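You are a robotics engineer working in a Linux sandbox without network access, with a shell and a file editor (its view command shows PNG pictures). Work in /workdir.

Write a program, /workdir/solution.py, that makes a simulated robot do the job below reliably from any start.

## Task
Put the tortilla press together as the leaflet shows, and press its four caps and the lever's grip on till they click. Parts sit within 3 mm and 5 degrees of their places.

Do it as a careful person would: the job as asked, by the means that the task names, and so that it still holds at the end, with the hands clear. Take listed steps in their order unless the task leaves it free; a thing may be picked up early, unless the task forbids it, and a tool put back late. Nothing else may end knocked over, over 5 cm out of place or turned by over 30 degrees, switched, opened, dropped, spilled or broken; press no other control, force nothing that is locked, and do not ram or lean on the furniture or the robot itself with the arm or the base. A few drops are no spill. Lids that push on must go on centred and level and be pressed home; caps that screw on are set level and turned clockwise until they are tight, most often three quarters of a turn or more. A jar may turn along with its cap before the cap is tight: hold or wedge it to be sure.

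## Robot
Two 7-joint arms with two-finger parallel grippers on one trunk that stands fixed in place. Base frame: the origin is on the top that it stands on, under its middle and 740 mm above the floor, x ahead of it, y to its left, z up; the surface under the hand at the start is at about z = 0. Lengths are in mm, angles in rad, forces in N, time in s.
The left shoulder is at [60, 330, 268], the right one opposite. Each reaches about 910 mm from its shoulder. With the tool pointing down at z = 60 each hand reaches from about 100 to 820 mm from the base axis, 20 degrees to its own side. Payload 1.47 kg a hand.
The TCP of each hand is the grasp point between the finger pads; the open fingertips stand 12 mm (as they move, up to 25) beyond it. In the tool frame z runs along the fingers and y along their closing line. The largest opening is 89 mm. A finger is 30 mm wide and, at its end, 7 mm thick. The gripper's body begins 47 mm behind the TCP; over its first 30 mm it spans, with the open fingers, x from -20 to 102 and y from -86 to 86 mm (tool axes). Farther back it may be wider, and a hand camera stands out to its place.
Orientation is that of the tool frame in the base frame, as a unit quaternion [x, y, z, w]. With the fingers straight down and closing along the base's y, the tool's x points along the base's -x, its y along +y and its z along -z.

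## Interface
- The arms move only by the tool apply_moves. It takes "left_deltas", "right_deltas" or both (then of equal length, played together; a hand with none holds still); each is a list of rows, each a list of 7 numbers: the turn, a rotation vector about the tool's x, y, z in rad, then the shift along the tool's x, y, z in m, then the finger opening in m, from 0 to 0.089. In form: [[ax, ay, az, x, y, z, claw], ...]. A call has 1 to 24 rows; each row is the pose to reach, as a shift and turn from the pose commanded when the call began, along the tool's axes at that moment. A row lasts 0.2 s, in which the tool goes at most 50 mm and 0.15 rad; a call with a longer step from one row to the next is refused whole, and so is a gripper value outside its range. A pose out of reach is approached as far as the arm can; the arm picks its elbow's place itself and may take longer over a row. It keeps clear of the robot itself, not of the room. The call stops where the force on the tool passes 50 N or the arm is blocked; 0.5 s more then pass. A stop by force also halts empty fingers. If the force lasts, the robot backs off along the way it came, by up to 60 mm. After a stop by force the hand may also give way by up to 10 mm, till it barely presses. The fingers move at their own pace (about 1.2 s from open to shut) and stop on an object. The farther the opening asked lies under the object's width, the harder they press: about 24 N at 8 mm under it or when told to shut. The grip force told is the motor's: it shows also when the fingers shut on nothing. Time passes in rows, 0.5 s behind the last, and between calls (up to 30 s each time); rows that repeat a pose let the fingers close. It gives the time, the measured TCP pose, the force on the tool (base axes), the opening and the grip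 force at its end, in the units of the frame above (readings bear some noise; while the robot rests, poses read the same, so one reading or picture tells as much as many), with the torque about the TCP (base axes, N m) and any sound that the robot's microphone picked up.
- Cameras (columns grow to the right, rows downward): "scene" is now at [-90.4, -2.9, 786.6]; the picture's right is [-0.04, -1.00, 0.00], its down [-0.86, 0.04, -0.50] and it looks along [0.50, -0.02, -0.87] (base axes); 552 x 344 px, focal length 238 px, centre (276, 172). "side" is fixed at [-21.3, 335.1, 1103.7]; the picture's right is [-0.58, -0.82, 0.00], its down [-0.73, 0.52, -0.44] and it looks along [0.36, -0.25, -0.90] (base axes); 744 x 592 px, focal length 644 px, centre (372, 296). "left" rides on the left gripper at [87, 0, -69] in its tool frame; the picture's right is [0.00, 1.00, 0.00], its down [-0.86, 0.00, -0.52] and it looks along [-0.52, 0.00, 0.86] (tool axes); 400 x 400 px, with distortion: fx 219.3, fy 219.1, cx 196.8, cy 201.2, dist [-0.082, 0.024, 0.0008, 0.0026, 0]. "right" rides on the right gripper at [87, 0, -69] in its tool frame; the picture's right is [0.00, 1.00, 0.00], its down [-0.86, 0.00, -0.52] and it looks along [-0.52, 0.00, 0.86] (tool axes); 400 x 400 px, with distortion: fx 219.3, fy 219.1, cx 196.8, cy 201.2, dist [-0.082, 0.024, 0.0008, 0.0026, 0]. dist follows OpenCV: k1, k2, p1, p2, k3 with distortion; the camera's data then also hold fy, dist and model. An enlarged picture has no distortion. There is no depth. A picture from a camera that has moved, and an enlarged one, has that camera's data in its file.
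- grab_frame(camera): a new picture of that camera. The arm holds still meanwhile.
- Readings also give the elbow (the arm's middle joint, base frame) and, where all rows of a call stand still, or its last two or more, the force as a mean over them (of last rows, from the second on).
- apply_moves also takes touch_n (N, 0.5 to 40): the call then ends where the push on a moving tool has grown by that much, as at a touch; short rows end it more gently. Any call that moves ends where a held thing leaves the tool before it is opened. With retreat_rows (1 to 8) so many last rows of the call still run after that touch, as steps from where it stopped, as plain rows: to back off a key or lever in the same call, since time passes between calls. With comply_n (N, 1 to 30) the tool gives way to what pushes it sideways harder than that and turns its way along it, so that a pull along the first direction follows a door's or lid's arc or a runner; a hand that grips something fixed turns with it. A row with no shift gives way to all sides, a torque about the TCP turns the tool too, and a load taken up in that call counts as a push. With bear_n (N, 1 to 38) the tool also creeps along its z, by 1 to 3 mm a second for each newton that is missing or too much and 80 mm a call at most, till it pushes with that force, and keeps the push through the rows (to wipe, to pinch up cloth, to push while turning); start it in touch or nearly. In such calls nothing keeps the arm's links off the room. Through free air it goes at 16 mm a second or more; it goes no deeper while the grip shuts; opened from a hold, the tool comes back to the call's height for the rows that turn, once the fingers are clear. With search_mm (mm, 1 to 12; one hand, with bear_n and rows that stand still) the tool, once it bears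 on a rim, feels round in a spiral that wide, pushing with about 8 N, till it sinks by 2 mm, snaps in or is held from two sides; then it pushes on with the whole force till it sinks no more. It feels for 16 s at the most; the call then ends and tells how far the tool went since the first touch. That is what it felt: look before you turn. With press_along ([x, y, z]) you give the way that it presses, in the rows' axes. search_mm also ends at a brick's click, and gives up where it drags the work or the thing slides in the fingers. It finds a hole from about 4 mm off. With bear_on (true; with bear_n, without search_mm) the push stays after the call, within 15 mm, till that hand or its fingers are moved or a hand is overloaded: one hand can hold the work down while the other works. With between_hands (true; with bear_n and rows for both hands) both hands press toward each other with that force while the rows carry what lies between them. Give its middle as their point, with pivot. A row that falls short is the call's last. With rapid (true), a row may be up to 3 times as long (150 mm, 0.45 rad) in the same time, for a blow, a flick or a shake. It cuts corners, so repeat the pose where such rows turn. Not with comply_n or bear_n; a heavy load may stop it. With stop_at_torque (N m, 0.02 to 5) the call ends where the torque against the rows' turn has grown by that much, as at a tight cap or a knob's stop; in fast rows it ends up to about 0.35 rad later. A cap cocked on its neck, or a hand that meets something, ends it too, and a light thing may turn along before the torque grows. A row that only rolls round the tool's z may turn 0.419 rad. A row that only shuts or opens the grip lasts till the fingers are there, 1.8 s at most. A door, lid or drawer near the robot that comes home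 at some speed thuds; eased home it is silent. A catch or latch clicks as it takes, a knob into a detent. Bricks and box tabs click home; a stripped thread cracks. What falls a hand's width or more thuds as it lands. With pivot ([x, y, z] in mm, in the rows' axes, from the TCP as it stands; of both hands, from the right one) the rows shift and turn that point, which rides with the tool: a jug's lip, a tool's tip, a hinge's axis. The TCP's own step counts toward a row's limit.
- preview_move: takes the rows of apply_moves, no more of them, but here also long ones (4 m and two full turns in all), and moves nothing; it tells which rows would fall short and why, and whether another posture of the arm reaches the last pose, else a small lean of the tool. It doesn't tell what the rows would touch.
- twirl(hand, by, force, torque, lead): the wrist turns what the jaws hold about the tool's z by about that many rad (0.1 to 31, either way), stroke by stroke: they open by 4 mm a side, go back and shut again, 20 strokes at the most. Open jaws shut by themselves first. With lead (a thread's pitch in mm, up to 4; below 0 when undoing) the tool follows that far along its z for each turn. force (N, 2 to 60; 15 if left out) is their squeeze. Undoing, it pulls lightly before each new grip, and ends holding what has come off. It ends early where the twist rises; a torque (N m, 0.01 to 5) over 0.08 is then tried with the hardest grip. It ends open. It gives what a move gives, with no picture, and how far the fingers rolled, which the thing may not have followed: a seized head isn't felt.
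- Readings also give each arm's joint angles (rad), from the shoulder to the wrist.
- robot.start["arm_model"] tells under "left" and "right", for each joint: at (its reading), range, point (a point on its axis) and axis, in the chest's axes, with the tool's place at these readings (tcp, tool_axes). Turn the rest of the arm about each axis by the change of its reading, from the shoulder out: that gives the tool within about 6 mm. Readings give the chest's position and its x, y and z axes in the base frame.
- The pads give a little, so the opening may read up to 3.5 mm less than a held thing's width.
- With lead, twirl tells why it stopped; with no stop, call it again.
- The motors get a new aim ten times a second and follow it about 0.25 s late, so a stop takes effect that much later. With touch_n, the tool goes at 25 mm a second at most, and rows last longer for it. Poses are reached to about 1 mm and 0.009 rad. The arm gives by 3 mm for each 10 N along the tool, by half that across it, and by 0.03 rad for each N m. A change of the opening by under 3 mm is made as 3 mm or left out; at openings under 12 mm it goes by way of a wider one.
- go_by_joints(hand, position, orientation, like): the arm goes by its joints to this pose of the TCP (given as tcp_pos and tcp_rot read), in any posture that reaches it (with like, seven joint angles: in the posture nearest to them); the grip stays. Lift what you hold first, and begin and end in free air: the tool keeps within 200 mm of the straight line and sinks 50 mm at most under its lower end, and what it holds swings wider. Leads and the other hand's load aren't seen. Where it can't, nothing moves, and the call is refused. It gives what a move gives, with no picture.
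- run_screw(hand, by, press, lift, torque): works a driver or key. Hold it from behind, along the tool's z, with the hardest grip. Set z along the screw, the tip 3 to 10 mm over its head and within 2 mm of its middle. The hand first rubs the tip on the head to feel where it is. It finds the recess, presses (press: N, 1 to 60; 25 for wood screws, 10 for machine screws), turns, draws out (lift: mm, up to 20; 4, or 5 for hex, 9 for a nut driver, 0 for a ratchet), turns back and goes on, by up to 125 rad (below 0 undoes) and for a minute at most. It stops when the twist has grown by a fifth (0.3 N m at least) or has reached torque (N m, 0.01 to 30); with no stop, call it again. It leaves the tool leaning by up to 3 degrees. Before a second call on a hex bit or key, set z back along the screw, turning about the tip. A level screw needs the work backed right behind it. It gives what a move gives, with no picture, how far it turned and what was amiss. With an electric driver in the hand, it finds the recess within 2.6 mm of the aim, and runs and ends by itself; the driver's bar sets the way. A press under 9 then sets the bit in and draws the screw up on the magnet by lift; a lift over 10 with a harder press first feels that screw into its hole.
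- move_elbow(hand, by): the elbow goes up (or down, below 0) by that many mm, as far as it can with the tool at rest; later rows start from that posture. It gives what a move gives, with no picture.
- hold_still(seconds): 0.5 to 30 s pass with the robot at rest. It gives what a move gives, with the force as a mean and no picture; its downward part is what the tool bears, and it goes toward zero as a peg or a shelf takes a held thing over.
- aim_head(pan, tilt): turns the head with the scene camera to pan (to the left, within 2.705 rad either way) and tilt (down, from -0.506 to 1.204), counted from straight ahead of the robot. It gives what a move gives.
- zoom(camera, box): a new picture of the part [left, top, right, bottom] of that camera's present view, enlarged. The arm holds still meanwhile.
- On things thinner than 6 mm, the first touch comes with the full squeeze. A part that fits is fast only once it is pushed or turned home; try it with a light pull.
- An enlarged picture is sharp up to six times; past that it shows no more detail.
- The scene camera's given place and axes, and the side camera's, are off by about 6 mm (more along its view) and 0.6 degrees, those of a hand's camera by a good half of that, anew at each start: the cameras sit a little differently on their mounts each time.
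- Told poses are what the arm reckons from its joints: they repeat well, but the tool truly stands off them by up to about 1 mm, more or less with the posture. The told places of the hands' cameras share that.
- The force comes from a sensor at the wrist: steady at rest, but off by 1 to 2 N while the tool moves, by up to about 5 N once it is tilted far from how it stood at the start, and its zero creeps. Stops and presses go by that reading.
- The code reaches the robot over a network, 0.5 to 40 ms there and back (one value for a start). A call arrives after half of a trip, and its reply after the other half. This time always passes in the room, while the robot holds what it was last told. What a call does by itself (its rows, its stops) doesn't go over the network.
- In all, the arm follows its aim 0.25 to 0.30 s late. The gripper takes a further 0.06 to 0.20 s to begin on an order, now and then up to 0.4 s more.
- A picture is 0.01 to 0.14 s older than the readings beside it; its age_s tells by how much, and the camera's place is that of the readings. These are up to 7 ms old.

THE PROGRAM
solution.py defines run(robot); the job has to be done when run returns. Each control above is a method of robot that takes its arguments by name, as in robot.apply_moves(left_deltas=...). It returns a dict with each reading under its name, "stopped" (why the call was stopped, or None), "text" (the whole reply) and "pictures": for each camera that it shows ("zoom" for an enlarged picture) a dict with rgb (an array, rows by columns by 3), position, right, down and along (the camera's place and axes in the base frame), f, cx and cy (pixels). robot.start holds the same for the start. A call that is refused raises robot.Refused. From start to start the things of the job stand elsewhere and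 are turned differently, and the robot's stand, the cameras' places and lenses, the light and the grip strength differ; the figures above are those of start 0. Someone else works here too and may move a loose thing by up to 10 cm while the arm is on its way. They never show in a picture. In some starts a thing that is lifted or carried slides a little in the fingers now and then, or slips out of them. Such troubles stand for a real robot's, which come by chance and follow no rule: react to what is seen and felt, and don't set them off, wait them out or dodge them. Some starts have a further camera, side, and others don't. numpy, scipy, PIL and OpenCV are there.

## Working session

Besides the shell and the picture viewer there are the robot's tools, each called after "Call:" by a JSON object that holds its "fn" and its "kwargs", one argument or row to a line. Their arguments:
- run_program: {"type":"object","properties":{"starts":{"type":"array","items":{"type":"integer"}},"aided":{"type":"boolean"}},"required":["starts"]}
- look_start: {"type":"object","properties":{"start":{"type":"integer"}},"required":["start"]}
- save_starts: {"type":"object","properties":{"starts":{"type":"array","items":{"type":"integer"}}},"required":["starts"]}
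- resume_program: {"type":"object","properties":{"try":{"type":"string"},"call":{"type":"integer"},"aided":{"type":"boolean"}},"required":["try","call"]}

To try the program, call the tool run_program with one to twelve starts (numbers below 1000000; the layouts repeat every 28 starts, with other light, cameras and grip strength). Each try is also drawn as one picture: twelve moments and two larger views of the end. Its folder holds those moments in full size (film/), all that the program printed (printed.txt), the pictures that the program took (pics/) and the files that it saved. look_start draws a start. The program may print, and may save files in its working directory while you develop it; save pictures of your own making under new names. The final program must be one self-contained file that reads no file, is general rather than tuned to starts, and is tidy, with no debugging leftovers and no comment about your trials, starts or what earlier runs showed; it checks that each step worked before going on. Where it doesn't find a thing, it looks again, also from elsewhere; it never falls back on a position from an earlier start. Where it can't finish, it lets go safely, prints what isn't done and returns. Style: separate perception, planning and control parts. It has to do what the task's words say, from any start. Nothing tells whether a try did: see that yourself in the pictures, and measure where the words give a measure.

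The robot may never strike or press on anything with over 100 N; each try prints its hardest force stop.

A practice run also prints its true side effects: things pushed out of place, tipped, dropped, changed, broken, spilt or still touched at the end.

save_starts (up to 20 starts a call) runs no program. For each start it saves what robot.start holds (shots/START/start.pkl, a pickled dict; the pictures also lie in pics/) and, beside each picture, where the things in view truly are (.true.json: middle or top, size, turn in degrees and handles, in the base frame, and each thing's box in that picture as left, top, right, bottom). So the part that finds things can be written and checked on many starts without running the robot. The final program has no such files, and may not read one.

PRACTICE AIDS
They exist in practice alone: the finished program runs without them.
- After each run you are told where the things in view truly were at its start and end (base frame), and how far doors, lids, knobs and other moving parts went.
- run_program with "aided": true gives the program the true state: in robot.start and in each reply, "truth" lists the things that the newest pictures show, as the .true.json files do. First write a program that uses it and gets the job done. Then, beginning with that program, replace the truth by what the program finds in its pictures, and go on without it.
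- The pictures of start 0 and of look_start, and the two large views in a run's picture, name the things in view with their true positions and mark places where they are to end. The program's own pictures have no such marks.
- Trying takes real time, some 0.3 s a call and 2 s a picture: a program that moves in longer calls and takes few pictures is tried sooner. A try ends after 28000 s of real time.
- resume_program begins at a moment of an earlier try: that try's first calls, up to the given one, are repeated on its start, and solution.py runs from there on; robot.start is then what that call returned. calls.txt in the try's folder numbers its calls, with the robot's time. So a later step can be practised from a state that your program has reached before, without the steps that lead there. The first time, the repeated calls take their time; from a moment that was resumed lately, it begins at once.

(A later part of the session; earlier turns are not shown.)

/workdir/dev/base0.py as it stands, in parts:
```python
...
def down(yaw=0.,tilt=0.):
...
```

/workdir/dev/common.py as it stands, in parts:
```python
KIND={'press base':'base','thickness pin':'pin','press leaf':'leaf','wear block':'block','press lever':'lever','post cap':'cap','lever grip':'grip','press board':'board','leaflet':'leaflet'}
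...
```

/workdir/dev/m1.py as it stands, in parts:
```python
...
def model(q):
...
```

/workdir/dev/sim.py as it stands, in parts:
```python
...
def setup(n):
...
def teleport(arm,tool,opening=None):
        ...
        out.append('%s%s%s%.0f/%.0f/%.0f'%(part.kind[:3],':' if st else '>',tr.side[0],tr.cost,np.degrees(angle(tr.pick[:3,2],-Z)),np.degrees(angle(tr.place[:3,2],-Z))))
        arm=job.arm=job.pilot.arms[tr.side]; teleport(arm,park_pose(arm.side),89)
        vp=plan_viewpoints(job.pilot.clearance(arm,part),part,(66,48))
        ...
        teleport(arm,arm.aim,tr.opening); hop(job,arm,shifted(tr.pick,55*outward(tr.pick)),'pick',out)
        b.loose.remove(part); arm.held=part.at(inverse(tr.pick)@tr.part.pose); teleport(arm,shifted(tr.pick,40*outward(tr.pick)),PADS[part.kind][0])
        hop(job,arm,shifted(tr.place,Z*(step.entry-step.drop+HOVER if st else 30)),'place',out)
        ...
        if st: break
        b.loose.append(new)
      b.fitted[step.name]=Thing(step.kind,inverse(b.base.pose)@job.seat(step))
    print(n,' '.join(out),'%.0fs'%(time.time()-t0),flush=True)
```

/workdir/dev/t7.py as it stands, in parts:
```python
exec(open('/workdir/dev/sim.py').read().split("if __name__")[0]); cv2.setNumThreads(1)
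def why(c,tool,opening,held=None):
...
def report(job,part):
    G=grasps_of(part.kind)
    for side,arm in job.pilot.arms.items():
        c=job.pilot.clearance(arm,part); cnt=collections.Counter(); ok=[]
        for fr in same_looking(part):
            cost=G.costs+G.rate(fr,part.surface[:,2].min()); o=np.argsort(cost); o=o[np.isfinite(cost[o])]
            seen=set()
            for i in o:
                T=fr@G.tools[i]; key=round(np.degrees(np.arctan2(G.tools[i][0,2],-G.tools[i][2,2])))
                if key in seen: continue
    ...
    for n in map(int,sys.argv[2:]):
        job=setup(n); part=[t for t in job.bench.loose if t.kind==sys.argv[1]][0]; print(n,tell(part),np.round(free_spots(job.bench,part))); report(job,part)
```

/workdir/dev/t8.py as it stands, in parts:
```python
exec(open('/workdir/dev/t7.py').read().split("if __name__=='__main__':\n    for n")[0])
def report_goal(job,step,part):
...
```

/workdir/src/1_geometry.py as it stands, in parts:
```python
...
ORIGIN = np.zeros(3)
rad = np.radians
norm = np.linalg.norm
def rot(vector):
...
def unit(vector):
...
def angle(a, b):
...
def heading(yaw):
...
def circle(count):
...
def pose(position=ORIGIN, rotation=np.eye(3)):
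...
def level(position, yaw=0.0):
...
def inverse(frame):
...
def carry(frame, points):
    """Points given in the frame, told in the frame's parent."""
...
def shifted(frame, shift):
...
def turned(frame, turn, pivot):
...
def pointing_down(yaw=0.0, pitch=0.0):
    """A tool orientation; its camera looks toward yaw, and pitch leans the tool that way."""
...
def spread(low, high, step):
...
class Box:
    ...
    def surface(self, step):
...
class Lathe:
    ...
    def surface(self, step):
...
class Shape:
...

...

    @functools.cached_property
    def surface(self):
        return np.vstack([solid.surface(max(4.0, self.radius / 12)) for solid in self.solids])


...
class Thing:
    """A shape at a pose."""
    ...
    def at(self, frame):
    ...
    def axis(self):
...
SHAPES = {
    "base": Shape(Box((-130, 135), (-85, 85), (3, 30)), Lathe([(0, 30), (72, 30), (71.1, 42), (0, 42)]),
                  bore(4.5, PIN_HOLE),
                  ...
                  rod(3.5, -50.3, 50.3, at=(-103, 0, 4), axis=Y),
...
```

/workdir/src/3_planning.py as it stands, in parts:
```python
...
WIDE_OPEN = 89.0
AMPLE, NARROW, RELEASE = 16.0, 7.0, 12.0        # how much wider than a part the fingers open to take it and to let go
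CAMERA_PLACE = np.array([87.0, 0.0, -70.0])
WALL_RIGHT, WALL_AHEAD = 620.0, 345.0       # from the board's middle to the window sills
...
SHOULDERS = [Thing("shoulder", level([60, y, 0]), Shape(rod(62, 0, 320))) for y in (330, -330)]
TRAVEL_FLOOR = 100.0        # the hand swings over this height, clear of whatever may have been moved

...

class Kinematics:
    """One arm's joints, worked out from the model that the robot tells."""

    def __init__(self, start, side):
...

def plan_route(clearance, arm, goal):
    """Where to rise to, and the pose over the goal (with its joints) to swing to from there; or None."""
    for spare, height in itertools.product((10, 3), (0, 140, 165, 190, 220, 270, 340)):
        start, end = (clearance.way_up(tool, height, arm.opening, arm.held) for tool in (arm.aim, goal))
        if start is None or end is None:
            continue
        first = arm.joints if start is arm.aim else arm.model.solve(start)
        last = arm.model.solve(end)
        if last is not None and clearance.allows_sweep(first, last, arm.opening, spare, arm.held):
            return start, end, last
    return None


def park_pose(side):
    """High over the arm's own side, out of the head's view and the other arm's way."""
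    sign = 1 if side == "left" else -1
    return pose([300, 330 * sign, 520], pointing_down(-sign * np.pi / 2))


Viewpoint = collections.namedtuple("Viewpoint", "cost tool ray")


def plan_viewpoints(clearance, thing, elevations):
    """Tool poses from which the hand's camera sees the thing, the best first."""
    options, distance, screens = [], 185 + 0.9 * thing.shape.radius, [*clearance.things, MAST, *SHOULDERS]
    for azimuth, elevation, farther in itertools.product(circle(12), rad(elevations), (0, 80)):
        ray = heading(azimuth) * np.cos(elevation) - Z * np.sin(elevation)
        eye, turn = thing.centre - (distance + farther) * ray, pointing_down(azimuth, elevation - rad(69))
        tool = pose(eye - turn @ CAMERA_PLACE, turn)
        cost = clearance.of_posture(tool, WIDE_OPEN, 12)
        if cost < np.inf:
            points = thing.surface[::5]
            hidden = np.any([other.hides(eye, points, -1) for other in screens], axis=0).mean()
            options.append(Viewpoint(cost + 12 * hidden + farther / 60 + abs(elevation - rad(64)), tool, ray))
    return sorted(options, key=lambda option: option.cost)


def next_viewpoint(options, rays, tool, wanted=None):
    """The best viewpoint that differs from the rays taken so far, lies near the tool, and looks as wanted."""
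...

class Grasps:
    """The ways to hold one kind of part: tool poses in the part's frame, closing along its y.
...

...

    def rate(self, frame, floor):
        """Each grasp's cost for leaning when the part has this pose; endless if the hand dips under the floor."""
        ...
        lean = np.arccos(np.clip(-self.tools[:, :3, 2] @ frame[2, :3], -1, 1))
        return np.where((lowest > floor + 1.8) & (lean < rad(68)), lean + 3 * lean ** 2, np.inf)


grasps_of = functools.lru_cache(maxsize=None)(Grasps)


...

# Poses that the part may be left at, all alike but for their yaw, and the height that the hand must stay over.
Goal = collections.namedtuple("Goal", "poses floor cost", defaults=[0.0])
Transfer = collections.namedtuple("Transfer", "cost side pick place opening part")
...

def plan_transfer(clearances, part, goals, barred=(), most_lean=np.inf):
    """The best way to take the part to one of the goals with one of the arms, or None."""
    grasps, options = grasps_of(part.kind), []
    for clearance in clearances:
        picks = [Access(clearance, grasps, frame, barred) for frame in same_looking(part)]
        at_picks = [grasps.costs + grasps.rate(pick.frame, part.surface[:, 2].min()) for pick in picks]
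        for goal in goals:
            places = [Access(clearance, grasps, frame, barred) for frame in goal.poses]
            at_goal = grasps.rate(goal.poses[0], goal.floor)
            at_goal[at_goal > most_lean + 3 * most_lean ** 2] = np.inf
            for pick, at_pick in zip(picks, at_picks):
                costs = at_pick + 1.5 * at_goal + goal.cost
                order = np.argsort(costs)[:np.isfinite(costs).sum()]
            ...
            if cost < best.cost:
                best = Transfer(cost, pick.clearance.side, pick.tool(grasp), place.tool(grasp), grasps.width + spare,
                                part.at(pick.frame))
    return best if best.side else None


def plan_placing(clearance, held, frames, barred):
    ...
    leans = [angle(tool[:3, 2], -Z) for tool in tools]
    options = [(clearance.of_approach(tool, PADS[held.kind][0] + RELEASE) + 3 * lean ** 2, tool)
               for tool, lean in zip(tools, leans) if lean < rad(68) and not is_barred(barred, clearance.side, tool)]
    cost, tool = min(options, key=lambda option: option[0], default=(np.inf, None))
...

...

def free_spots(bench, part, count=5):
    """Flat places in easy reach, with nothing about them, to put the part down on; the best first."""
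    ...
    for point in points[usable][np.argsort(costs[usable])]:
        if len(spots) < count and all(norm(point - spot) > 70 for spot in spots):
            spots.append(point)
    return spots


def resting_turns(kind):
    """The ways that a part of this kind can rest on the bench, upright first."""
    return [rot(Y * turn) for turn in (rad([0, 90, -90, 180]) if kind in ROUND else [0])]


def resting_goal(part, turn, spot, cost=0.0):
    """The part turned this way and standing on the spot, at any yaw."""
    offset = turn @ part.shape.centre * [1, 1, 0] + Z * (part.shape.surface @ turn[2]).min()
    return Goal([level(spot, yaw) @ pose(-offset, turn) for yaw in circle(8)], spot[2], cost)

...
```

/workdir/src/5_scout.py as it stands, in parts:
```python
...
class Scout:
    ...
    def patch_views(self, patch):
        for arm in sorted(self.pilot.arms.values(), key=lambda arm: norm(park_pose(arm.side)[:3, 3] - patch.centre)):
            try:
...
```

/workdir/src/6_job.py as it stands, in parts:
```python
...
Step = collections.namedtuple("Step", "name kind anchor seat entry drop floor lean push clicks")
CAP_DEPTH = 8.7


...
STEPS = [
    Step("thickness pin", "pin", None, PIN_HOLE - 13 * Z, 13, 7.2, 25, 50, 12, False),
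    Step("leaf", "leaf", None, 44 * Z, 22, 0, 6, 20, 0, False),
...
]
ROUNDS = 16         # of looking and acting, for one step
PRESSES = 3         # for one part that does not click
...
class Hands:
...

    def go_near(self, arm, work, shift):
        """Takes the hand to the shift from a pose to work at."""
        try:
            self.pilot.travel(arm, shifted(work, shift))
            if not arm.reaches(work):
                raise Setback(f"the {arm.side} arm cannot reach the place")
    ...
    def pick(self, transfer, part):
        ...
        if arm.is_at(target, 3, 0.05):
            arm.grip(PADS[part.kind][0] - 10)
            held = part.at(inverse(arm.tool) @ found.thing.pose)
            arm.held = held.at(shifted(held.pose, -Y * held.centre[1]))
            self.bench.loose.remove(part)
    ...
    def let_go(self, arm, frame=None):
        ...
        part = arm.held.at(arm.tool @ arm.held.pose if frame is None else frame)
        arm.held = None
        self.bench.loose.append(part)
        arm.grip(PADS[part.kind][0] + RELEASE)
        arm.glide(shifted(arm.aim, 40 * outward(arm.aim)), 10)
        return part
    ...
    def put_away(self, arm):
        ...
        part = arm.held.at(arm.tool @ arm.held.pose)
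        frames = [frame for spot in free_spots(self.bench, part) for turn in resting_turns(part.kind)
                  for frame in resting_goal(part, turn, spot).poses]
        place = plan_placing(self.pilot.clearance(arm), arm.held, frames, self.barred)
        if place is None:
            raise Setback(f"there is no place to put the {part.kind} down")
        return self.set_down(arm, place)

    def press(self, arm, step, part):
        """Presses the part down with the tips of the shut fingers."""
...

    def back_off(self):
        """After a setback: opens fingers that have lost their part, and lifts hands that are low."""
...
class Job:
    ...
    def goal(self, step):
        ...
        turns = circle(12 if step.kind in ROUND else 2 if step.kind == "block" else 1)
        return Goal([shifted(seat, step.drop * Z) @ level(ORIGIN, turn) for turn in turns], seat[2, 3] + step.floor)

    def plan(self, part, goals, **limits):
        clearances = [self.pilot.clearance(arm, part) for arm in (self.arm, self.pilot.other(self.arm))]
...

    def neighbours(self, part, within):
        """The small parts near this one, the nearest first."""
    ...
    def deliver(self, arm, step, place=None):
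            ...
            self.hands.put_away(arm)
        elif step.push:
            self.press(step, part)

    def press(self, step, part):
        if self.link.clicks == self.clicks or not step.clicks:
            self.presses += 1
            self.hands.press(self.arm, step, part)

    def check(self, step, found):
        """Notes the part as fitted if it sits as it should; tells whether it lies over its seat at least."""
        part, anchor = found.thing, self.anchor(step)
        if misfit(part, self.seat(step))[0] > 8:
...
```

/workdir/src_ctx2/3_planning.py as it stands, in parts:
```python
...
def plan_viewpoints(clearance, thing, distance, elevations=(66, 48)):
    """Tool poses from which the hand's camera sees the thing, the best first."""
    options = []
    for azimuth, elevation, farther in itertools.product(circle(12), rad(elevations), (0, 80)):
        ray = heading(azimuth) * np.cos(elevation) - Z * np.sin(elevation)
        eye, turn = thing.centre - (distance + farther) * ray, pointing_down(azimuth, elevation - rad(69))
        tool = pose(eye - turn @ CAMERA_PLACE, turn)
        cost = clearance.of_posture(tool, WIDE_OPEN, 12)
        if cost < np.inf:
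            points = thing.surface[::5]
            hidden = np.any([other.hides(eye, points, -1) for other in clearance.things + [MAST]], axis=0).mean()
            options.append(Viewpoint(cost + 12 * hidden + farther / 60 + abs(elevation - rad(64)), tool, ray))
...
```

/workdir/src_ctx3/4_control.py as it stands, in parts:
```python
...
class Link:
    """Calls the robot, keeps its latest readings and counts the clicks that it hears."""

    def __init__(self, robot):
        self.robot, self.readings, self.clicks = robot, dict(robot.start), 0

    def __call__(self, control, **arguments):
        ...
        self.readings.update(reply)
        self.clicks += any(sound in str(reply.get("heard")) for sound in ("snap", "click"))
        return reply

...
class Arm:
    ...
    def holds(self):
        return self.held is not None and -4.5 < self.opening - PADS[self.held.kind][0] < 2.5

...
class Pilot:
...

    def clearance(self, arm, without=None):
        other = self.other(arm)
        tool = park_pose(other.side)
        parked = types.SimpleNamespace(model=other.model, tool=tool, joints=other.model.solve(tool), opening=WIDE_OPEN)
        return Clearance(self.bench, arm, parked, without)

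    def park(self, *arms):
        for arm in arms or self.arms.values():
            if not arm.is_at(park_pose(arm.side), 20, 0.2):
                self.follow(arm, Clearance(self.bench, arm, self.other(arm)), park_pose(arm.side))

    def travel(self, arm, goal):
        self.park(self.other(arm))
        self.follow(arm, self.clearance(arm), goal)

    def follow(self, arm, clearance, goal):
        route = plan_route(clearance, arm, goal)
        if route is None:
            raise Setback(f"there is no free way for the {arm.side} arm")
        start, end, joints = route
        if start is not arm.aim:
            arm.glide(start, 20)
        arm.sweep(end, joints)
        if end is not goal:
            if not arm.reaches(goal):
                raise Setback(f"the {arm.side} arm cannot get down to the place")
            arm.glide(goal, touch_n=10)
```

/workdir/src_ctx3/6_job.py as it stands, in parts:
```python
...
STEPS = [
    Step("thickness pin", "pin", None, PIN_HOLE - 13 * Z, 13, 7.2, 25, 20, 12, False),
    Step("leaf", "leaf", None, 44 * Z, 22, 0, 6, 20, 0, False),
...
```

```bash
cd /workdir; python - <<'E'
s=open('src/3_planning.py').read()

a=s.index('def plan_route('); b=s.index('Viewpoint = collections')
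s=s[:a]+'''def plan_route(clearance, arm, goal):
    """Where to rise to, the pose over the goal, and the joints to swing through from one to the other; or None.
    Where there is no room to swing straight there, the wrist turns at a hub in the open."""
    way_up = functools.cache(lambda end, height: clearance.way_up((arm.aim, goal)[end], height, arm.opening, arm.held))
    for hub, spare, height in itertools.product((None, *HUBS), (10, 3), (0, 140, 165, 190, 220, 270, 340)):
        start, end = way_up(0, height), way_up(1, height)
        if start is None or end is None:
            continue
        stops = [arm.joints if start is arm.aim else arm.model.solve(start), arm.model.solve(end)]
        if hub:
            stops[1:1] = 2 * [arm.model.solve(pose(hub * side_signs(arm.side), pointing_down(np.pi)))]
        if any(joints is None for joints in stops):
            continue
        if hub:
            stops[1:3] = np.r_[stops[1][:6], stops[0][6]], np.r_[stops[2][:6], stops[3][6]]
        if all(clearance.allows_sweep(*leg, arm.opening, spare, arm.held) for leg in itertools.pairwise(stops)):
            return start, end, stops[1:]
    return None


def side_signs(side):
    """What the left arm's places are multiplied by for this arm."""
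    return np.array([1, 1 if side == "left" else -1, 1])


def standing(arm, tool, opening):
    """The arm as it would stand, empty-handed, at this pose."""
    return types.SimpleNamespace(side=arm.side, model=arm.model, tool=tool, aim=tool, joints=arm.model.solve(tool),
                                 opening=opening, held=None)


def parked(arm):
    """The arm high over its own side, out of the head's view and the other arm's way."""
    signs = side_signs(arm.side)
    return standing(arm, pose([300, 330, 520] * signs, pointing_down(-signs[1] * np.pi / 2)), WIDE_OPEN)


'''+s[b:]
s=s.replace('''TRAVEL_FLOOR = 100.0 ''','''HUBS = [(360, 60, 240), (340, 260, 300)]        # for the left arm
TRAVEL_FLOOR = 100.0 ''')

a=s.index('class Grasps:'); b=s.index('    def rate(self, frame, floor)')
s=s[:a]+'''def held_width(held):
    """How far apart the pads are on a part that has this pose in the tool's frame."""
    return held.shape.high[2] if held.kind in ROUND and abs(held.axis[1]) > 0.7 else PADS[held.kind][0]


class Grasps:
    """The ways to hold one kind of part, as tool poses in the part's frame: closing along its y, or on its ends.
    Those of one turn are parallel; those of one family differ only in depth."""

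    def __init__(self, kind, by_ends=False):
        self.width, place, low, high = PADS[kind]
        middle, reach = np.array([place, 0, (low + high) / 2]), (high - low) / 2
        pitches = circle(24) if kind in ROUND else rad(np.arange(-75, 76, 15) if kind == "block" else [-15, 0, 15])
        turns = [pointing_down(yaw, pitch) for yaw in circle(1 if kind in ROUND and not by_ends else 2) for pitch in pitches]
        if by_ends:
            self.width, middle, reach = SHAPES[kind].high[2], SHAPES[kind].centre, 4
            turns = [rot(X * np.pi / 2) @ turn for turn in turns]
        tip, rows = fingertip(self.width), []
        self.middles = [pose(middle - tip * turn[:, 2], turn) for turn in turns]
        for family, (turn, aside) in enumerate(itertools.product(range(len(turns)), range(-12, 13, 3))):
            line = spread(-reach, reach, 0.5)[:, None] * (Z if by_ends else turns[turn][2])
            for depth in np.arange(-6, 14, 0.5):
                tool = self.middles[turn] @ pose([aside, 0, depth])
                borne = 0.5 * ((np.abs(line[:, 0] - aside) < 13.5) & (line[:, 2] < depth - 1.5)).sum()
                fouls = kind == "leaf" and fingers(tool, self.width).surface[:, 2].min() < low + 1.5
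                if 4.5 + 2 * by_ends <= borne <= 18 and not fouls:
                    rows.append((tool, turn, family, 0.4 * max(0, 9 - borne) - 0.03 * borne + abs(aside) / 5 + by_ends))
        self.tools, self.turns, self.families, self.costs = (np.array(column) for column in zip(*rows))
        solids = [*SHAPES["hand"].solids, *finger_shape(int(self.width)).solids]
        corners = np.array([corner for solid in solids for corner in itertools.product(*zip(solid.low, solid.high))])
        self.corners = np.array([carry(tool, corners) for tool in self.tools], np.float32)

'''+s[b:]
s=s.replace('''grasps_of = functools.lru_cache(maxsize=None)(Grasps)
''','''@functools.cache
def grasps_of(kind):
    return [Grasps(kind, by_ends) for by_ends in (False, True)[:1 + (kind in ROUND)]]
''')
s=s.replace('''    grasps, options = grasps_of(part.kind), []
    for clearance in clearances:
        picks = [Access(clearance, grasps, frame, barred) for frame in same_looking(part)]
        at_picks = [grasps.costs + grasps.rate(pick.frame, part.surface[:, 2].min()) for pick in picks]
        for goal in goals:
            places = [Access(clearance, grasps, frame, barred) for frame in goal.poses]
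            at_goal = grasps.rate(goal.poses[0], goal.floor)
            at_goal[at_goal > most_lean + 3 * most_lean ** 2] = np.inf
            for pick, at_pick in zip(picks, at_picks):
''','''    options = []
    for grasps, clearance in itertools.product(grasps_of(part.kind), clearances):
        picks = [Access(clearance, grasps, frame, barred) for frame in same_looking(part)]
        at_picks = [grasps.costs + grasps.rate(pick.frame, part.surface[:, 2].min(), MOST_LEAN) for pick in picks]
        for goal in goals:
            places = [Access(clearance, grasps, frame, barred) for frame in goal.poses]
            at_goal = grasps.rate(goal.poses[0], goal.floor, goal.lean)
            for pick, at_pick in zip(picks, at_picks):
''')
s=s.replace('def plan_transfer(clearances, part, goals, barred=(), most_lean=np.inf):','def plan_transfer(clearances, part, goals, barred):')
s=s.replace('place.tool(grasp), grasps.width + spare,\n                                part.at(pick.frame))','place.tool(grasp),\n                                pick.grasps.width + spare, part.at(pick.frame))')
s=s.replace('def rate(self, frame, floor):','def rate(self, frame, floor, most_lean):').replace('(lean < rad(68)), lean + 3','(lean < most_lean), lean + 3')
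s=s.replace('''# Poses that the part may be left at, all alike but for their yaw, and the height that the hand must stay over.
Goal = collections.namedtuple("Goal", "poses floor cost", defaults=[0.0])''','''# Poses to leave a part at, alike but for their yaw; the height that the hand stays over; how far it may lean.
Goal = collections.namedtuple("Goal", "poses floor lean cost", defaults=[MOST_LEAN, 0.0])''')
s=s.replace('''for yaw in circle(8)], spot[2], cost)''','''for yaw in circle(8)], spot[2], cost=cost)''')
s=s.replace('CAMERA_PLACE = np.array','MOST_LEAN = rad(68)\nCAMERA_PLACE = np.array')
s=s.replace('clearance.of_approach(tool, PADS[held.kind][0] + RELEASE)','clearance.of_approach(tool, held_width(held) + RELEASE)').replace('if lean < rad(68) and','if lean < MOST_LEAN and')

s=s.replace('''def free_spots(bench, part, count=5):''','''def plan_presses(bench, arms, spots, barred):
    """For each of one or two spots (frames, z up) an arm, and the pose at which its shut fingers bear on it."""
    def cost(arm, tool, other):
        if is_barred(barred, arm.side, tool):
            return np.inf
        return Clearance(bench, arm, other).of_approach(tool @ pose(-5 * Z), 0)

    def ways(spot, arm, other):
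        tools = [spot @ pose(fingertip(0) * Z, pointing_down(yaw)) for yaw in circle(12)]
        trips = [norm(twist_between(arm.tool, tool, ORIGIN) / [300, 300, 300, 3, 3, 3]) for tool in tools]
        return [(cost(arm, tool, parked(other)) + trip, (arm, tool)) for tool, trip in zip(tools, trips)]

    options = [tuple(zip(*choice)) for order in (arms, arms[::-1])
               for choice in itertools.product(*map(ways, spots, order, order[::-1]))]
    least, best = np.inf, None
    for costs, presses in sorted(options, key=lambda option: sum(option[0])):
        total = sum(costs)
        if total > least - 0.5 or total == np.inf:
            break
        for (first, first_tool), (second, tool) in itertools.pairwise(presses):
            other = standing(first, first_tool, 0)
            total += cost(second, tool, other)
            if total < least and not plan_route(Clearance(bench, second, other), parked(second), tool @ pose(-40 * Z)):
                total = np.inf
        if total < least:
            least, best = total, presses
    return best


def free_spots(bench, clearances, part, count=5):''')
s=s.replace('''        if len(spots) < count and all(norm(point - spot) > 70 for spot in spots):
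            spots.append(point)
''','''        tools = [pose(point + 35 * Z, pointing_down(yaw)) for yaw in circle(4)]
        if len(spots) < count and all(norm(point - spot) > 70 for spot in spots) and any(
                clearance.of_approach(tool, 45) < 2 for clearance in clearances for tool in tools):
            spots.append(point)
''')
a=s.index('def resting_turns('); b=s.index('def resting_goal(')
s=s[:a]+'''def resting_turns(kind):
    """The ways to leave a part on the bench, in order of choice: upright, lying, about to topple, upside down."""
    groups = [[0], [90, -90], [105, -105, 120, -120], [180]] if kind in ROUND else [[0]]
    return [[rot(Y * turn) for turn in rad(group)] for group in groups]


'''+s[b:]
open('src/3_planning.py','w').write(s)

s=open('src/4_control.py').read()
s=s.replace('self.opening - PADS[self.held.kind][0] < 2.5','self.opening - held_width(self.held) < 2.5')
s=s.replace('''    """Calls the robot, keeps its latest readings and counts the clicks that it hears."""''','''    """Calls the robot, keeps its latest readings, and counts the clicks and pops that it hears."""''')
s=s.replace('self.robot, self.readings, self.clicks = robot, dict(robot.start), 0','self.robot, self.readings, self.clicks, self.pops = robot, dict(robot.start), 0, 0')
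s=s.replace('''        self.clicks += any(sound in str(reply.get("heard")) for sound in ("snap", "click"))
''','''        heard = str(reply.get("heard"))
        self.clicks += "snap" in heard or "click" in heard
        self.pops += "pop" in heard
''')
a=s.index('    def clearance(self, arm, without=None):')
s=s[:a]+'''    def clearance(self, arm, without=None):
        return Clearance(self.bench, arm, parked(self.other(arm)), without)

    def park(self, *arms):
        for arm in arms or sorted(self.arms.values(), key=lambda arm: self.route(arm, parked(arm).tool) is None):
            if not arm.is_at(parked(arm).tool, 20, 0.2):
                self.go_past(arm, parked(arm).tool)

    def travel(self, arm, goal):
        self.park(self.other(arm))
        self.go_past(arm, goal)

    def route(self, arm, goal):
        return plan_route(Clearance(self.bench, arm, self.other(arm)), arm, goal)

    def go_past(self, arm, goal):
        """Takes the arm to the goal, past the other one as that stands."""
        route = self.route(arm, goal)
        if route is None:
            raise Setback(f"there is no free way for the {arm.side} arm")
        start, end, stops = route
        if start is not arm.aim:
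            arm.glide(start, 20)
        for joints in stops[:-1]:
            arm.sweep(arm.model.forward(joints)[0], joints)
        arm.sweep(end, stops[-1])
        if end is not goal:
            if not arm.reaches(goal):
                raise Setback(f"the {arm.side} arm cannot get down to the place")
            arm.glide(goal, touch_n=10)
'''
open('src/4_control.py','w').write(s)

s=open('src/5_scout.py').read()
s=s.replace('park_pose(arm.side)[:3, 3]','parked(arm).tool[:3, 3]')
open('src/5_scout.py','w').write(s)

s=open('src/6_job.py').read()
s=s.replace('PIN_HOLE - 13 * Z, 13, 7.2, 25, 50, 12, False','PIN_HOLE - 13 * Z, 13, 7.2, 25, 20, 12, False')
s=s.replace('''ROUNDS = 16 ''','''# A push on the grip would prise the lever's axle up against its caps, so the other hand holds the lever down.
BRACE, BRACE_PUSH = np.array([-25.0, 0, 13]), 31
ROUNDS = 16 ''')
s=s.replace('''            arm.grip(PADS[part.kind][0] - 10)
            held = part.at(inverse(arm.tool) @ found.thing.pose)
''','''            arm.grip(held_width(part.at(inverse(target) @ found.thing.pose)) - 10)
            held = part.at(inverse(arm.tool) @ found.thing.pose)
''')
s=s.replace('''        arm.held = None
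        self.bench.loose.append(part)
        arm.grip(PADS[part.kind][0] + RELEASE)
''','''        arm.grip(held_width(arm.held) + RELEASE)
        arm.held = None
        self.bench.loose.append(part)
''')
s=s.replace('''        frames = [frame for spot in free_spots(self.bench, part) for turn in resting_turns(part.kind)
                  for frame in resting_goal(part, turn, spot).poses]
        place = plan_placing(self.pilot.clearance(arm), arm.held, frames, self.barred)
        if place is None:
            raise Setback(f"there is no place to put the {part.kind} down")
        return self.set_down(arm, place)
''','''        clearance = self.pilot.clearance(arm)
        spots = free_spots(self.bench, [clearance], part)
        for turns in resting_turns(part.kind):
            frames = [frame for spot in spots for turn in turns for frame in resting_goal(part, turn, spot).poses]
            place = plan_placing(clearance, arm.held, frames, self.barred)
            if place is not None:
                return self.set_down(arm, place)
        raise Setback(f"there is no place to put the {part.kind} down")
''')
a=s.index('    def press(self, arm, step, part):'); b=s.index('    def back_off(self):')
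s=s[:a]+'''    def press(self, pushes):
        """Presses with the tips of the shut fingers. Where there are two pushes, the first lasts through the second."""
        plan = plan_presses(self.bench, list(self.pilot.arms.values()), [push.spot for push in pushes], self.barred)
        if plan is None:
            raise Setback("the hands cannot get at the place to press")
        (first, target), *others = plan
        first.grip(0)
        if not first.is_at(target @ pose(-40 * Z), 30, 0.15):
            self.go_near(first, target, -40 * target[:3, 2])
        for arm, target in others:
            arm.grip(0)
            self.go_near(arm, target, -40 * target[:3, 2], past=True)
        for (arm, target), push in zip(plan, pushes):
            arm.settle(target @ pose(-push.slack * Z))
            zero = arm.reading("force")
            touched = arm.feel_along((push.slack + 5) * target[:3, 2], 2, 3)
            note("touch", touched, (target[:3, 3] - arm.tool[:3, 3]) @ target[:3, 2])
            if not touched:
                break
            arm.bear(target[:3, 2], push.force, zero)
        for arm, target in plan[::-1]:
            arm.glide(target @ pose(-35 * Z), 8)
        for arm, _ in others:
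            self.pilot.park(arm)

'''+s[b:]
s=s.replace('''    def go_near(self, arm, work, shift):
        """Takes the hand to the shift from a pose to work at."""
        try:
            self.pilot.travel(arm, shifted(work, shift))
''','''    def go_near(self, arm, work, shift, past=False):
        """Takes the hand to the shift from a pose to work at: past the other arm, or once that is parked."""
        try:
            (self.pilot.go_past if past else self.pilot.travel)(arm, shifted(work, shift))
''')
s=s.replace('''CAP_DEPTH = 8.7
''','''# spot: a frame on the face to be pressed, z up; slack: how much higher the face may lie.
Push = collections.namedtuple("Push", "spot slack force")
CAP_DEPTH = 8.7
''')
s=s.replace('''        return Goal([shifted(seat, step.drop * Z) @ level(ORIGIN, turn) for turn in turns], seat[2, 3] + step.floor)
''','''        frames = [shifted(seat, step.drop * Z) @ level(ORIGIN, turn) for turn in turns]
        return Goal(frames, seat[2, 3] + step.floor, rad(step.lean))
''')
a=s.index('    def plan(self, part, goals'); b=s.index('    def neighbours(self')
s=s[:a]+'''    def clearances(self, part):
        return [self.pilot.clearance(arm, part) for arm in (self.arm, self.pilot.other(self.arm))]

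    def plan_move(self, part):
        """A transfer to a free spot, with the part as nearly upright as can be managed."""
        clearances = self.clearances(part)
        spots = free_spots(self.bench, clearances, part)
        for turns in resting_turns(part.kind):
            goals = [resting_goal(part, turn, spot, 0.4 * rank) for turn in turns for rank, spot in enumerate(spots)]
            transfer = plan_transfer(clearances, part, goals, self.hands.barred)
            if transfer:
                return transfer
        return None

    def plan_next(self, step, part):
        """The part to take next, how, and whether it then goes to its seat. A part that cannot go straight there
        is first stood on a free spot; one that cannot be taken at all is first rid of a neighbour."""
        transfer = plan_transfer(self.clearances(part), part, [self.goal(step)], self.hands.barred)
        if transfer:
            return part, transfer, True
        for taken in [part, *self.neighbours(part, 50)]:
            transfer = self.plan_move(taken)
            if transfer:
                return taken, transfer, False
        return None, None, False

'''+s[b:]
s=s.replace('''            self.presses += 1
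            self.hands.press(self.arm, step, part)
''','''            self.presses += 1
            pushes = [Push(part.pose @ pose(Z * part.shape.high[2]), step.entry + 2, step.push)]
            if step.anchor == "lever":
                pushes.insert(0, Push(self.anchor(step).pose @ pose(BRACE), 8, BRACE_PUSH))
            self.hands.press(pushes)
''')
open('src/6_job.py','w').write(s)
s=open('dev/sim.py').read()
s=s.replace("park_pose(arm.side)","parked(arm).tool").replace("PADS[part.kind][0])","held_width(arm.held))")
s=s.replace("      b.fitted[step.name]=","""      if step.push:
        P=Thing(step.kind,job.seat(step)); b.loose.append(P); sp=[P.pose@pose(Z*P.shape.high[2])]
        if step.anchor=='lever': sp.insert(0,job.anchor(step).pose@pose(BRACE))
        pl=plan_presses(b,list(job.pilot.arms.values()),sp,[]); b.loose.remove(P)
        out.append('P'+(''.join(a.side[0]+'%.0f'%np.degrees(np.arctan2(t[1,0],t[0,0])) for a,t in pl) if pl else 'NONE'))
      b.fitted[step.name]=""").replace("teleport(arm,parked(arm).tool,89)","[teleport(a,parked(a).tool,89) for a in job.pilot.arms.values()]")
open('dev/sim.py','w').write(s)
s=open('dev/t7.py').read()
s=s.replace("G=grasps_of(part.kind)\n    for side,arm in job.pilot.arms.items():","for G,(side,arm) in itertools.product(grasps_of(part.kind),job.pilot.arms.items()):").replace(".min()); o=",".min(),MOST_LEAN); o=").replace("key=round(np.degrees(np.arctan2(G.tools[i][0,2],-G.tools[i][2,2])))","key=int(G.turns[i])").replace("free_spots(job.bench,part)","free_spots(job.bench,job.clearances(part),part)")
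open('dev/t7.py','w').write(s)
E
export OMP_NUM_THREADS=1 OPENBLAS_NUM_THREADS=1; (python dev/sim.py $(seq 0 13) > /tmp/a.txt 2>&1 &  python dev/sim.py $(seq 14 27) > /tmp/b.txt 2>&1; wait); cat /tmp/a.txt /tmp/b.txt
```

```text
0 pin>l4/30/30 pin:l2/0/0 Pl-85 lea:l-0/0/0 cap:l0/0/0 Pl-145 cap:l-0/0/0 Pl-175 blo:r1/0/0 lev:r-0/0/0 cap:r0/0/0 Pr-55 cap:l3/15/15 Pl-145 gri:r-0/0/0 PNONE 16s
1 pin:r3/0/0 Pr-0 lea:l-0/0/0 cap:r3/15/15 Pr90 cap:r3/15/15 Pr150 blo:r2/0/0 lev:r1/0/0 cap:r-0/0/0 Pr90 cap:r0/0/0 Pr90 gri:r-0/0/0 Pr90l90 13s
2 pin:NONE[ 82. -83.] Pl180 lea:r-0/0/0 cap:r1/0/0 Pr90 cap:r7/30/30 Pr-60 blo:r1/0/0 lev:r1/0/0 cap:l2/0/0 Pl-150 cap:r3/15/15 Pr120 gri:r-0/0/0 Pr90l60 19s
3 pin>l1/15/15 pin:l2/0/0 Pl-0 lea:l-0/0/0 cap:r0/0/0 Pr90 cap:r1/0/0 Pr90 blo:r1/0/0 lev:r1/0/0 cap:l0/0/0 Pl-150 cap:l3/15/15 Pl-150 gri:l-1/0/0 Pr-60l90 15s
4 pin>r5/30/30 pin:r2/0/0 Pr-0 lea:r-0/0/0 cap:r-0/0/0 Pr90 cap:r-0/0/0 Pr90 blo:r1/0/0 lev:r-0/0/0 cap:l7/30/30 Pl-120 cap:l7/30/30 Pl180 gri:l0/0/0 Pr-90l-150 16s
5 pin>l1/15/15 pin:l2/0/0 Pl-0 lea:l-0/0/0 cap:l0/0/0 Pl-150 cap:l-0/0/0 Pl-150 blo:r2/0/0 lev:r-0/0/0 cap:l1/0/0 Pl-150 cap:l3/15/15 Pl-120 gri:r1/0/0 Pr90l60 15s
6 pin>l5/25/0 pin>l9/45/15 pin>l2/15/15 pin>l-0/0/0 pin>l-0/0/0 Pl180 lea:l-0/0/0 cap:l0/0/0 Pl-150 cap:l-0/0/0 Pl-150 blo:r1/0/0 lev:r0/0/0 cap:l1/0/0 Pl-150 cap:l7/30/30 Pl180 gri>l-0/0/0 gri:l10/60/30 Pr-90l60 33s
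7 pin:r3/0/0 Pr-0 lea:r-0/0/0 cap:r-0/0/0 Pr90 cap:r3/0/0 Pr90 blo:r1/0/0 lev:r0/0/0 cap:r-0/0/0 Pr90 cap:l3/0/0 Pl-150 gri:l1/0/0 Pr-60l-150 15s
8 pin:r2/0/0 Pr-0 lea:r0/0/0 cap:r-0/0/0 Pr90 cap:r0/0/0 Pr90 blo:r1/0/0 lev:r1/0/0 cap:r2/0/0 Pr90 cap:l1/0/0 Pl-150 gri:r0/0/0 Pr90l90 14s
9 pin:l3/0/0 Pl-0 lea:l-0/0/0 cap:l-0/0/0 Pl-150 cap:l-0/0/0 Pl-150 blo:r1/0/0 lev:r0/0/0 cap:r1/0/0 Pr90 cap:r2/0/0 Pr90 gri:r9/60/30 Pr120l60 15s
10 pin:l3/0/0 Pl-0 lea:l-0/0/0 cap:l1/0/0 Pl90 cap:l1/0/0 Pl90 blo:l1/0/0 lev:l0/0/0 cap:l-0/0/0 Pl-150 cap:l1/0/0 Pl-150 gri:l0/0/0 Pr-60l90 13s
11 pin:l3/0/0 Pl-179 lea:l-0/0/0 cap:l1/0/0 Pl-149 cap:l4/15/15 Pl-149 blo:r5/15/15 lev:r0/0/0 cap:r4/15/15 Pr91 cap:r-0/0/0 Pr-29 gri:r0/0/0 Pr91l61 18s
12 pin:NONE[ 204. -220.] Pr150 lea:l-0/0/0 cap:r-0/0/0 Pr90 cap:r6/30/30 Pr120 blo:r1/0/0 lev:r1/0/0 cap:r0/0/0 Pr90 cap:l3/15/15 Pl-150 gri>r11/30/60 gri:r-0/0/0 Pr-60l90 19s
13 pin:l3/0/0 Pl-0 lea:l-0/0/0 cap:l1/0/0 Pl90 cap:l-0/0/0 Pl-150 blo:l1/0/0 lev:l0/0/0 cap:l2/0/0 Pl-150 cap:r3/15/15 Pr90 gri:r-0/0/0 Pr90l90 15s
14 pin:r3/0/0 Pr79 lea:l2/0/0 cap:l-0/0/0 Pl-11 cap:r3/15/15 Pr-11 blo:r1/0/0 lev:r1/0/0 cap:l1/0/0 Pl-11 cap:l3/15/15 Pl-11 gri>l8/30/60 gri:l-1/0/0 Pl-11r-71 18s
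15 pin:l2/0/0 Pl-0 lea:l-0/0/0 cap:l0/0/0 Pl90 cap:r-0/0/0 Pr90 blo:r1/0/0 lev:r1/0/0 cap:l0/0/0 Pl-150 cap:r7/30/30 Pr90 gri:r1/0/0 Pr90l90 14s
16 pin>l2/15/15 pin:l2/0/0 Pl1 lea:l-0/0/0 cap:l-0/0/0 Pl-149 cap:r0/0/0 Pr91 blo:r1/0/0 lev:r0/0/0 cap:r0/0/0 Pr91 cap:r2/0/0 Pr91 gri:r1/0/0 Pr91l61 15s
17 pin>l9/45/15 pin>r6/19/30 pin>r1/0/0 pin>r1/0/0 pin>r1/0/0 Pr180 lea:l0/0/0 cap:r4/15/15 Pr150 cap:r1/0/0 Pr90 blo:r1/0/0 lev:r1/0/0 cap:l4/15/15 Pl-150 cap:l4/15/15 Pl180 gri:l-1/0/0 Pr-60l90 26s
18 pin>r4/30/30 pin:r2/0/0 Pr-0 lea:r-0/0/0 cap:r-0/0/0 Pr90 cap:r0/0/0 Pr90 blo:r1/0/0 lev:r0/0/0 cap:l-0/0/0 Pl-150 cap:l6/30/30 Pl-150 gri>r9/45/45 gri:r0/0/0 Pr90l60 18s
19 pin>l1/15/15 pin:r2/0/0 Pr-0 lea:r-0/0/0 cap>r12/60/30 cap>r-0/0/0 cap>r-0/0/0 cap>r-0/0/0 cap>r-0/0/0 Pr150 cap>r-0/0/0 cap>r-0/0/0 cap>r-0/0/0 cap>r-0/0/0 cap>r-0/0/0 Pr180 blo:r1/0/0 lev:r0/0/0 cap:r0/0/0 Pr90 cap:r0/0/0 Pr90 gri>r15/37/60 gri:r-0/0/0 Pr90l60 34s
20 pin:r2/0/0 Pr-0 lea:l-0/0/0 cap:r3/15/15 Pr90 cap:r-0/0/0 Pr90 blo:r1/0/0 lev:r1/0/0 cap:r4/15/15 Pr90 cap:l4/15/15 Pl-150 gri>r11/30/60 gri:r-0/0/0 Pr-30l90 18s
21 pin>r4/30/30 pin:r2/0/0 Pr-0 lea:r-0/0/0 cap:r0/0/0 Pr90 cap:l0/0/0 Pl-150 blo:l2/0/0 lev:l0/0/0 cap:l-0/0/0 Pl-150 cap:l2/0/0 Pl-150 gri:r-0/0/0 Pr90l60 15s
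22 pin>l1/15/15 pin:l2/0/0 Pl-93 lea:l0/0/0 cap:l3/15/15 Pl-123 cap:l4/15/15 Pl177 blo:l1/0/0 lev:l1/0/0 cap:r4/15/15 Pr-63 cap:l3/15/15 Pl-123 gri:l-0/0/0 PNONE 17s
23 pin>l1/15/15 pin:l2/0/0 Pl-0 lea:l-0/0/0 cap:l0/0/0 Pl90 cap:l-0/0/0 Pl-150 blo:l1/0/0 lev:l0/0/0 cap:r0/0/0 Pr90 cap:l6/15/15 Pl180 gri:r0/0/0 Pr90l90 16s
24 pin:l3/0/0 Pl-93 lea:l-0/0/0 cap:l-0/0/0 Pl-153 cap:l3/0/0 Pl-153 blo:r1/0/0 lev:r-0/0/0 cap:r1/0/0 Pr-63 cap:r6/30/30 Pr-93 gri:r-0/0/0 PNONE 15s
25 pin>r1/15/15 pin:r2/0/0 Pr-0 lea:r-0/0/0 cap:l-0/0/0 Pl-150 cap:l3/0/0 Pl-150 blo:r2/0/0 lev:r0/0/0 cap:l7/30/30 Pl-120 cap:l3/15/15 Pl-150 gri:r-0/0/0 Pr90l60 18s
26 pin:l3/0/0 Pl-87 lea:l-0/0/0 cap:l0/0/0 Pl-147 cap:l1/0/0 Pl-177 blo:r1/0/0 lev:r-0/0/0 cap:l0/0/0 Pl-147 cap:l3/15/15 Pl-147 gri:r-0/0/0 PNONE 14s
27 pin:r2/0/0 Pr-0 lea:r-0/0/0 cap:r-0/0/0 Pr90 cap:r1/0/0 Pr90 blo:r1/0/0 lev:r0/0/0 cap:r4/15/15 Pr90 cap:l6/30/30 Pl-120 gri:r0/0/0 Pr90l60 14s
```

```bash
cd /workdir
python - <<'E'
s=open('src/3_planning.py').read()
a=s.index('def resting_turns('); b=s.index('def resting_goal(')
s=s[:a]+'''def resting_turns(kind):
    """The ways to leave a part on the bench, in groups from the most wanted to the least."""
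    return [[rot(Y * turn) for turn in rad(group)] for group in RESTING.get(kind, [[0]])]


'''+s[b:]
s=s.replace('''

class Kinematics:''','''
# Tilts in degrees to leave a round part at: upright, about to fall upright, lying, about to fall over, upside down.
RESTING = {"cap": [[0], [15, -15, 30, -30, 45, -45], [90, -90], [180]],
           "grip": [[0], [15, -15], [90, -90], [105, -105, 120, -120], [180]],
           "pin": [[0], [90, -90], [105, -105, 120, -120], [180]]}


class Kinematics:''',1)
open('src/3_planning.py','w').write(s)
s=open('dev/sim.py').read()
s=s.replace("        b.loose.append(new)","""        tl=np.degrees(angle(new.axis,Z)); want=0 if tl<50 else 90 if tl<135 else 180
        if new.kind in ROUND and abs(tl-want)>5:
            low=new.surface[:,2].min(); new=new.at(turned(new.pose,unit(np.cross(Z,new.axis))*rad(want-tl),new.centre)); new=new.at(shifted(new.pose,Z*(low-new.surface[:,2].min())))
        out[-1]+='(%.0f)'%tl; b.loose.append(new)""")
open('dev/sim.py','w').write(s)
E
cat > /tmp/t.py <<'E'
exec(open('/workdir/dev/t7.py').read().split("if __name__=='__main__':\n    for n")[0])
for n in (0,22):
    job=setup(n); b=job.bench; b.loose=[]
    for step in STEPS: b.fitted[step.name]=Thing(step.kind,inverse(b.base.pose)@job.seat(step))
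    sp=[job.anchor(step).pose@pose(BRACE), job.seat(step)@pose(36*Z)]; print([s[:3,3] for s in sp])
    for order in (SIDES,SIDES[::-1]):
        A,B=[job.pilot.arms[s] for s in order]; cnt=collections.Counter()
        for y1,y2 in itertools.product(circle(12),circle(12)):
            t1,t2=[s@pose(30*Z,pointing_down(y)) for s,y in zip(sp,(y1,y2))]
            if A.model.solve(t1) is None: continue
            c=Clearance(b,B,standing(A,t1,0)); q=B.model.solve(t2)
            w=why(c,t2,0)
            if w=='L-arm':
                Bl=B.model.balls(q); mv=B.model.links>2; D=norm(Bl[mv][:,None]-c.centres,axis=2)-B.model.radii[mv][:,None]-c.radii; w+='%.0f'%(D.min()//5*5)
            cnt[w or next((why(c,shifted(t2,d*Z),0) for d in (20,55,110) if why(c,shifted(t2,d*Z),0)),'ok')+'@']+=1
        print(order,cnt)
E
export OMP_NUM_THREADS=1 OPENBLAS_NUM_THREADS=1; python /tmp/t.py & NS=4 python dev/sim.py 6 17 19; wait
```

```text
[array([493.19, -33.81,  97.  ]), array([288.97, -51.68, 134.  ])]
('left', 'right') Counter({'L-arm0': 100, 'IK': 20})
('right', 'left') Counter({'L-arm-25': 121, 'IK': 11})
[array([464.39,  21.68,  95.  ]), array([259.67,  32.41, 132.  ])]
('left', 'right') Counter({'L-arm-20': 121, 'IK': 11})
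('right', 'left') Counter({'L-arm0': 110, 'IK': 10})
6 pin>l5/25/0(180) pin>l9/45/15(120) pin>l-0/0/0(90) pin>l-0/0/0(90) pin>l-0/0/0(90) Pl180 lea:l-0/0/0 cap:l0/0/0 Pl-150 cap:l-0/0/0 Pl-150 23s
17 pin>l9/45/15(120) pin>r1/0/0(90) pin>r1/0/0(90) pin>r1/0/0(90) pin>r1/0/0(90) Pr180 lea:l0/0/0 cap:r4/15/15 Pr150 cap:r1/0/0 Pr90 19s
19 pin>l1/15/15(0) pin:r2/0/0 Pr-0 lea:r-0/0/0 cap>r12/60/30(90) cap>r3/30/15(45) cap:r-0/0/0 Pr90 cap:l-0/0/0 Pl-150 14s
```

```bash
cd /workdir; python - <<'E'
s=open('src/3_planning.py').read()
a=s.index('def plan_presses('); b=s.index('    options = [tuple(zip(*choice))')
s=s[:a]+'''def pressing_pose(spot, turn):
    """The tool's pose, turned this way in the spot's frame, at which the lowest of the shut fingertips is on it."""
    lowest = -np.sign(turn[2].round(6)) * [15, 7, fingertip(0)]
    return spot @ pose(-turn @ lowest, turn)


def plan_presses(bench, arms, spots, barred, lean):
    """For each of one or two spots (frames, z up) an arm and its pose; the first hand leans by so much, any way."""
    def cost(arm, tool, other):
        if is_barred(barred, arm.side, tool):
            return np.inf
        return Clearance(bench, arm, other).of_approach(shifted(tool, 5 * Z), 0)

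    def ways(spot, arm, other):
        leans = [rot(heading(way) * lean) for way in circle(4)] if lean and spot is spots[0] else [np.eye(3)]
        tools = [pressing_pose(spot, pointing_down(yaw) @ turn) for yaw in circle(12) for turn in leans]
        trips = [norm(twist_between(arm.tool, tool, ORIGIN) / [300, 300, 300, 3, 3, 3]) for tool in tools]
        return [(cost(arm, tool, parked(other)) + trip, (arm, tool)) for tool, trip in zip(tools, trips)]

'''+s[b:]
s=s.replace("parked(second), tool @ pose(-40 * Z)):","parked(second), shifted(tool, 40 * Z)):")
open('src/3_planning.py','w').write(s)
s=open('src/6_job.py').read()
a=s.index('        plan = plan_presses('); b=s.index('    def back_off(self):')
s=s[:a]+'''        arms, spots, up = list(self.pilot.arms.values()), [push.spot for push in pushes], pushes[-1].spot[:3, 2]
        plan = next(filter(None, (plan_presses(self.bench, arms, spots, self.barred, lean)
                                  for lean in rad([0, 18, 30]))), None)
        if plan is None:
            raise Setback("the hands cannot get at the place to press")
        for number, (arm, target) in enumerate(plan):
            arm.grip(0)
            if len(plan) > 1 or not arm.is_at(shifted(target, 40 * up), 30, 0.15):
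                self.go_near(arm, target, 40 * up, past=number > 0)
        for (arm, target), push in zip(plan, pushes):
            arm.settle(shifted(target, push.slack * up))
            zero = arm.reading("force")
            touched = arm.feel_along(-(push.slack + 5) * up, 2, 3)
            note("touch", touched, (arm.tool[:3, 3] - target[:3, 3]) @ up)
            if not touched:
                break
            arm.bear(-up, push.force, zero)
        for arm, target in plan[::-1]:
            arm.glide(shifted(target, 35 * up), 8)
        for arm, _ in plan[1:]:
            self.pilot.park(arm)

'''+s[b:]
open('src/6_job.py','w').write(s)
s=open('dev/sim.py').read()
s=s.replace("pl=plan_presses(b,list(job.pilot.arms.values()),sp,[]);","pl=next(filter(None,(plan_presses(b,list(job.pilot.arms.values()),sp,[],l) for l in rad([0,18,30]))),None);").replace("a.side[0]+'%.0f'%np.degrees(np.arctan2(t[1,0],t[0,0]))","a.side[0]+'%.0f'%np.degrees(angle(t[:3,2],-Z))")
open('dev/sim.py','w').write(s)
E
cat > /tmp/t.py <<'E'
exec(open('/workdir/dev/t7.py').read().split("if __name__=='__main__':\n    for n")[0])
G=grasps_of('pin')[0]; P=Thing('pin',np.eye(4))
up=resting_goal(P,np.eye(3),ORIGIN).poses[0]
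for t in (90,-90):
    ly=resting_goal(P,rot(Y*rad(t)),ORIGIN).poses[0]
    a=(G.corners@ly[2,:3]).min(1)+ly[2,3]; b=(G.corners@up[2,:3]).min(1)+up[2,3]; m=np.minimum(a,b)
    for k in range(24):
        i=np.flatnonzero(G.turns==k); j=i[m[i].argmax()]
        if m[j]>-6: print(t,k*15,round(a[j],1),round(b[j],1),(inverse(G.middles[k])@G.tools[j])[:3,3],G.costs[j].round(1))
E
export OMP_NUM_THREADS=1 OPENBLAS_NUM_THREADS=1; python /tmp/t.py & python dev/sim.py 0 22 | cut -d' ' -f1,14-; wait
```

```text
90 315 1.6 1.1 [6. 0. 0.] 2.9
90 330 3.9 3.4 [12.  0.  3.] 4.1
-90 45 0.2 2.5 [-9.  0.  0.] 3.5
-90 60 1.6 3.7 [-3.   0.   0.5] 2.3
-90 75 0.8 1.1 [9. 0. 1.] 3.5
0 cap:l3/15/15 Pl0 gri:r-0/0/0 Pl18r0 20s
22 cap:l3/15/15 Pl0 gri:l-0/0/0 Pr18l0 24s
```

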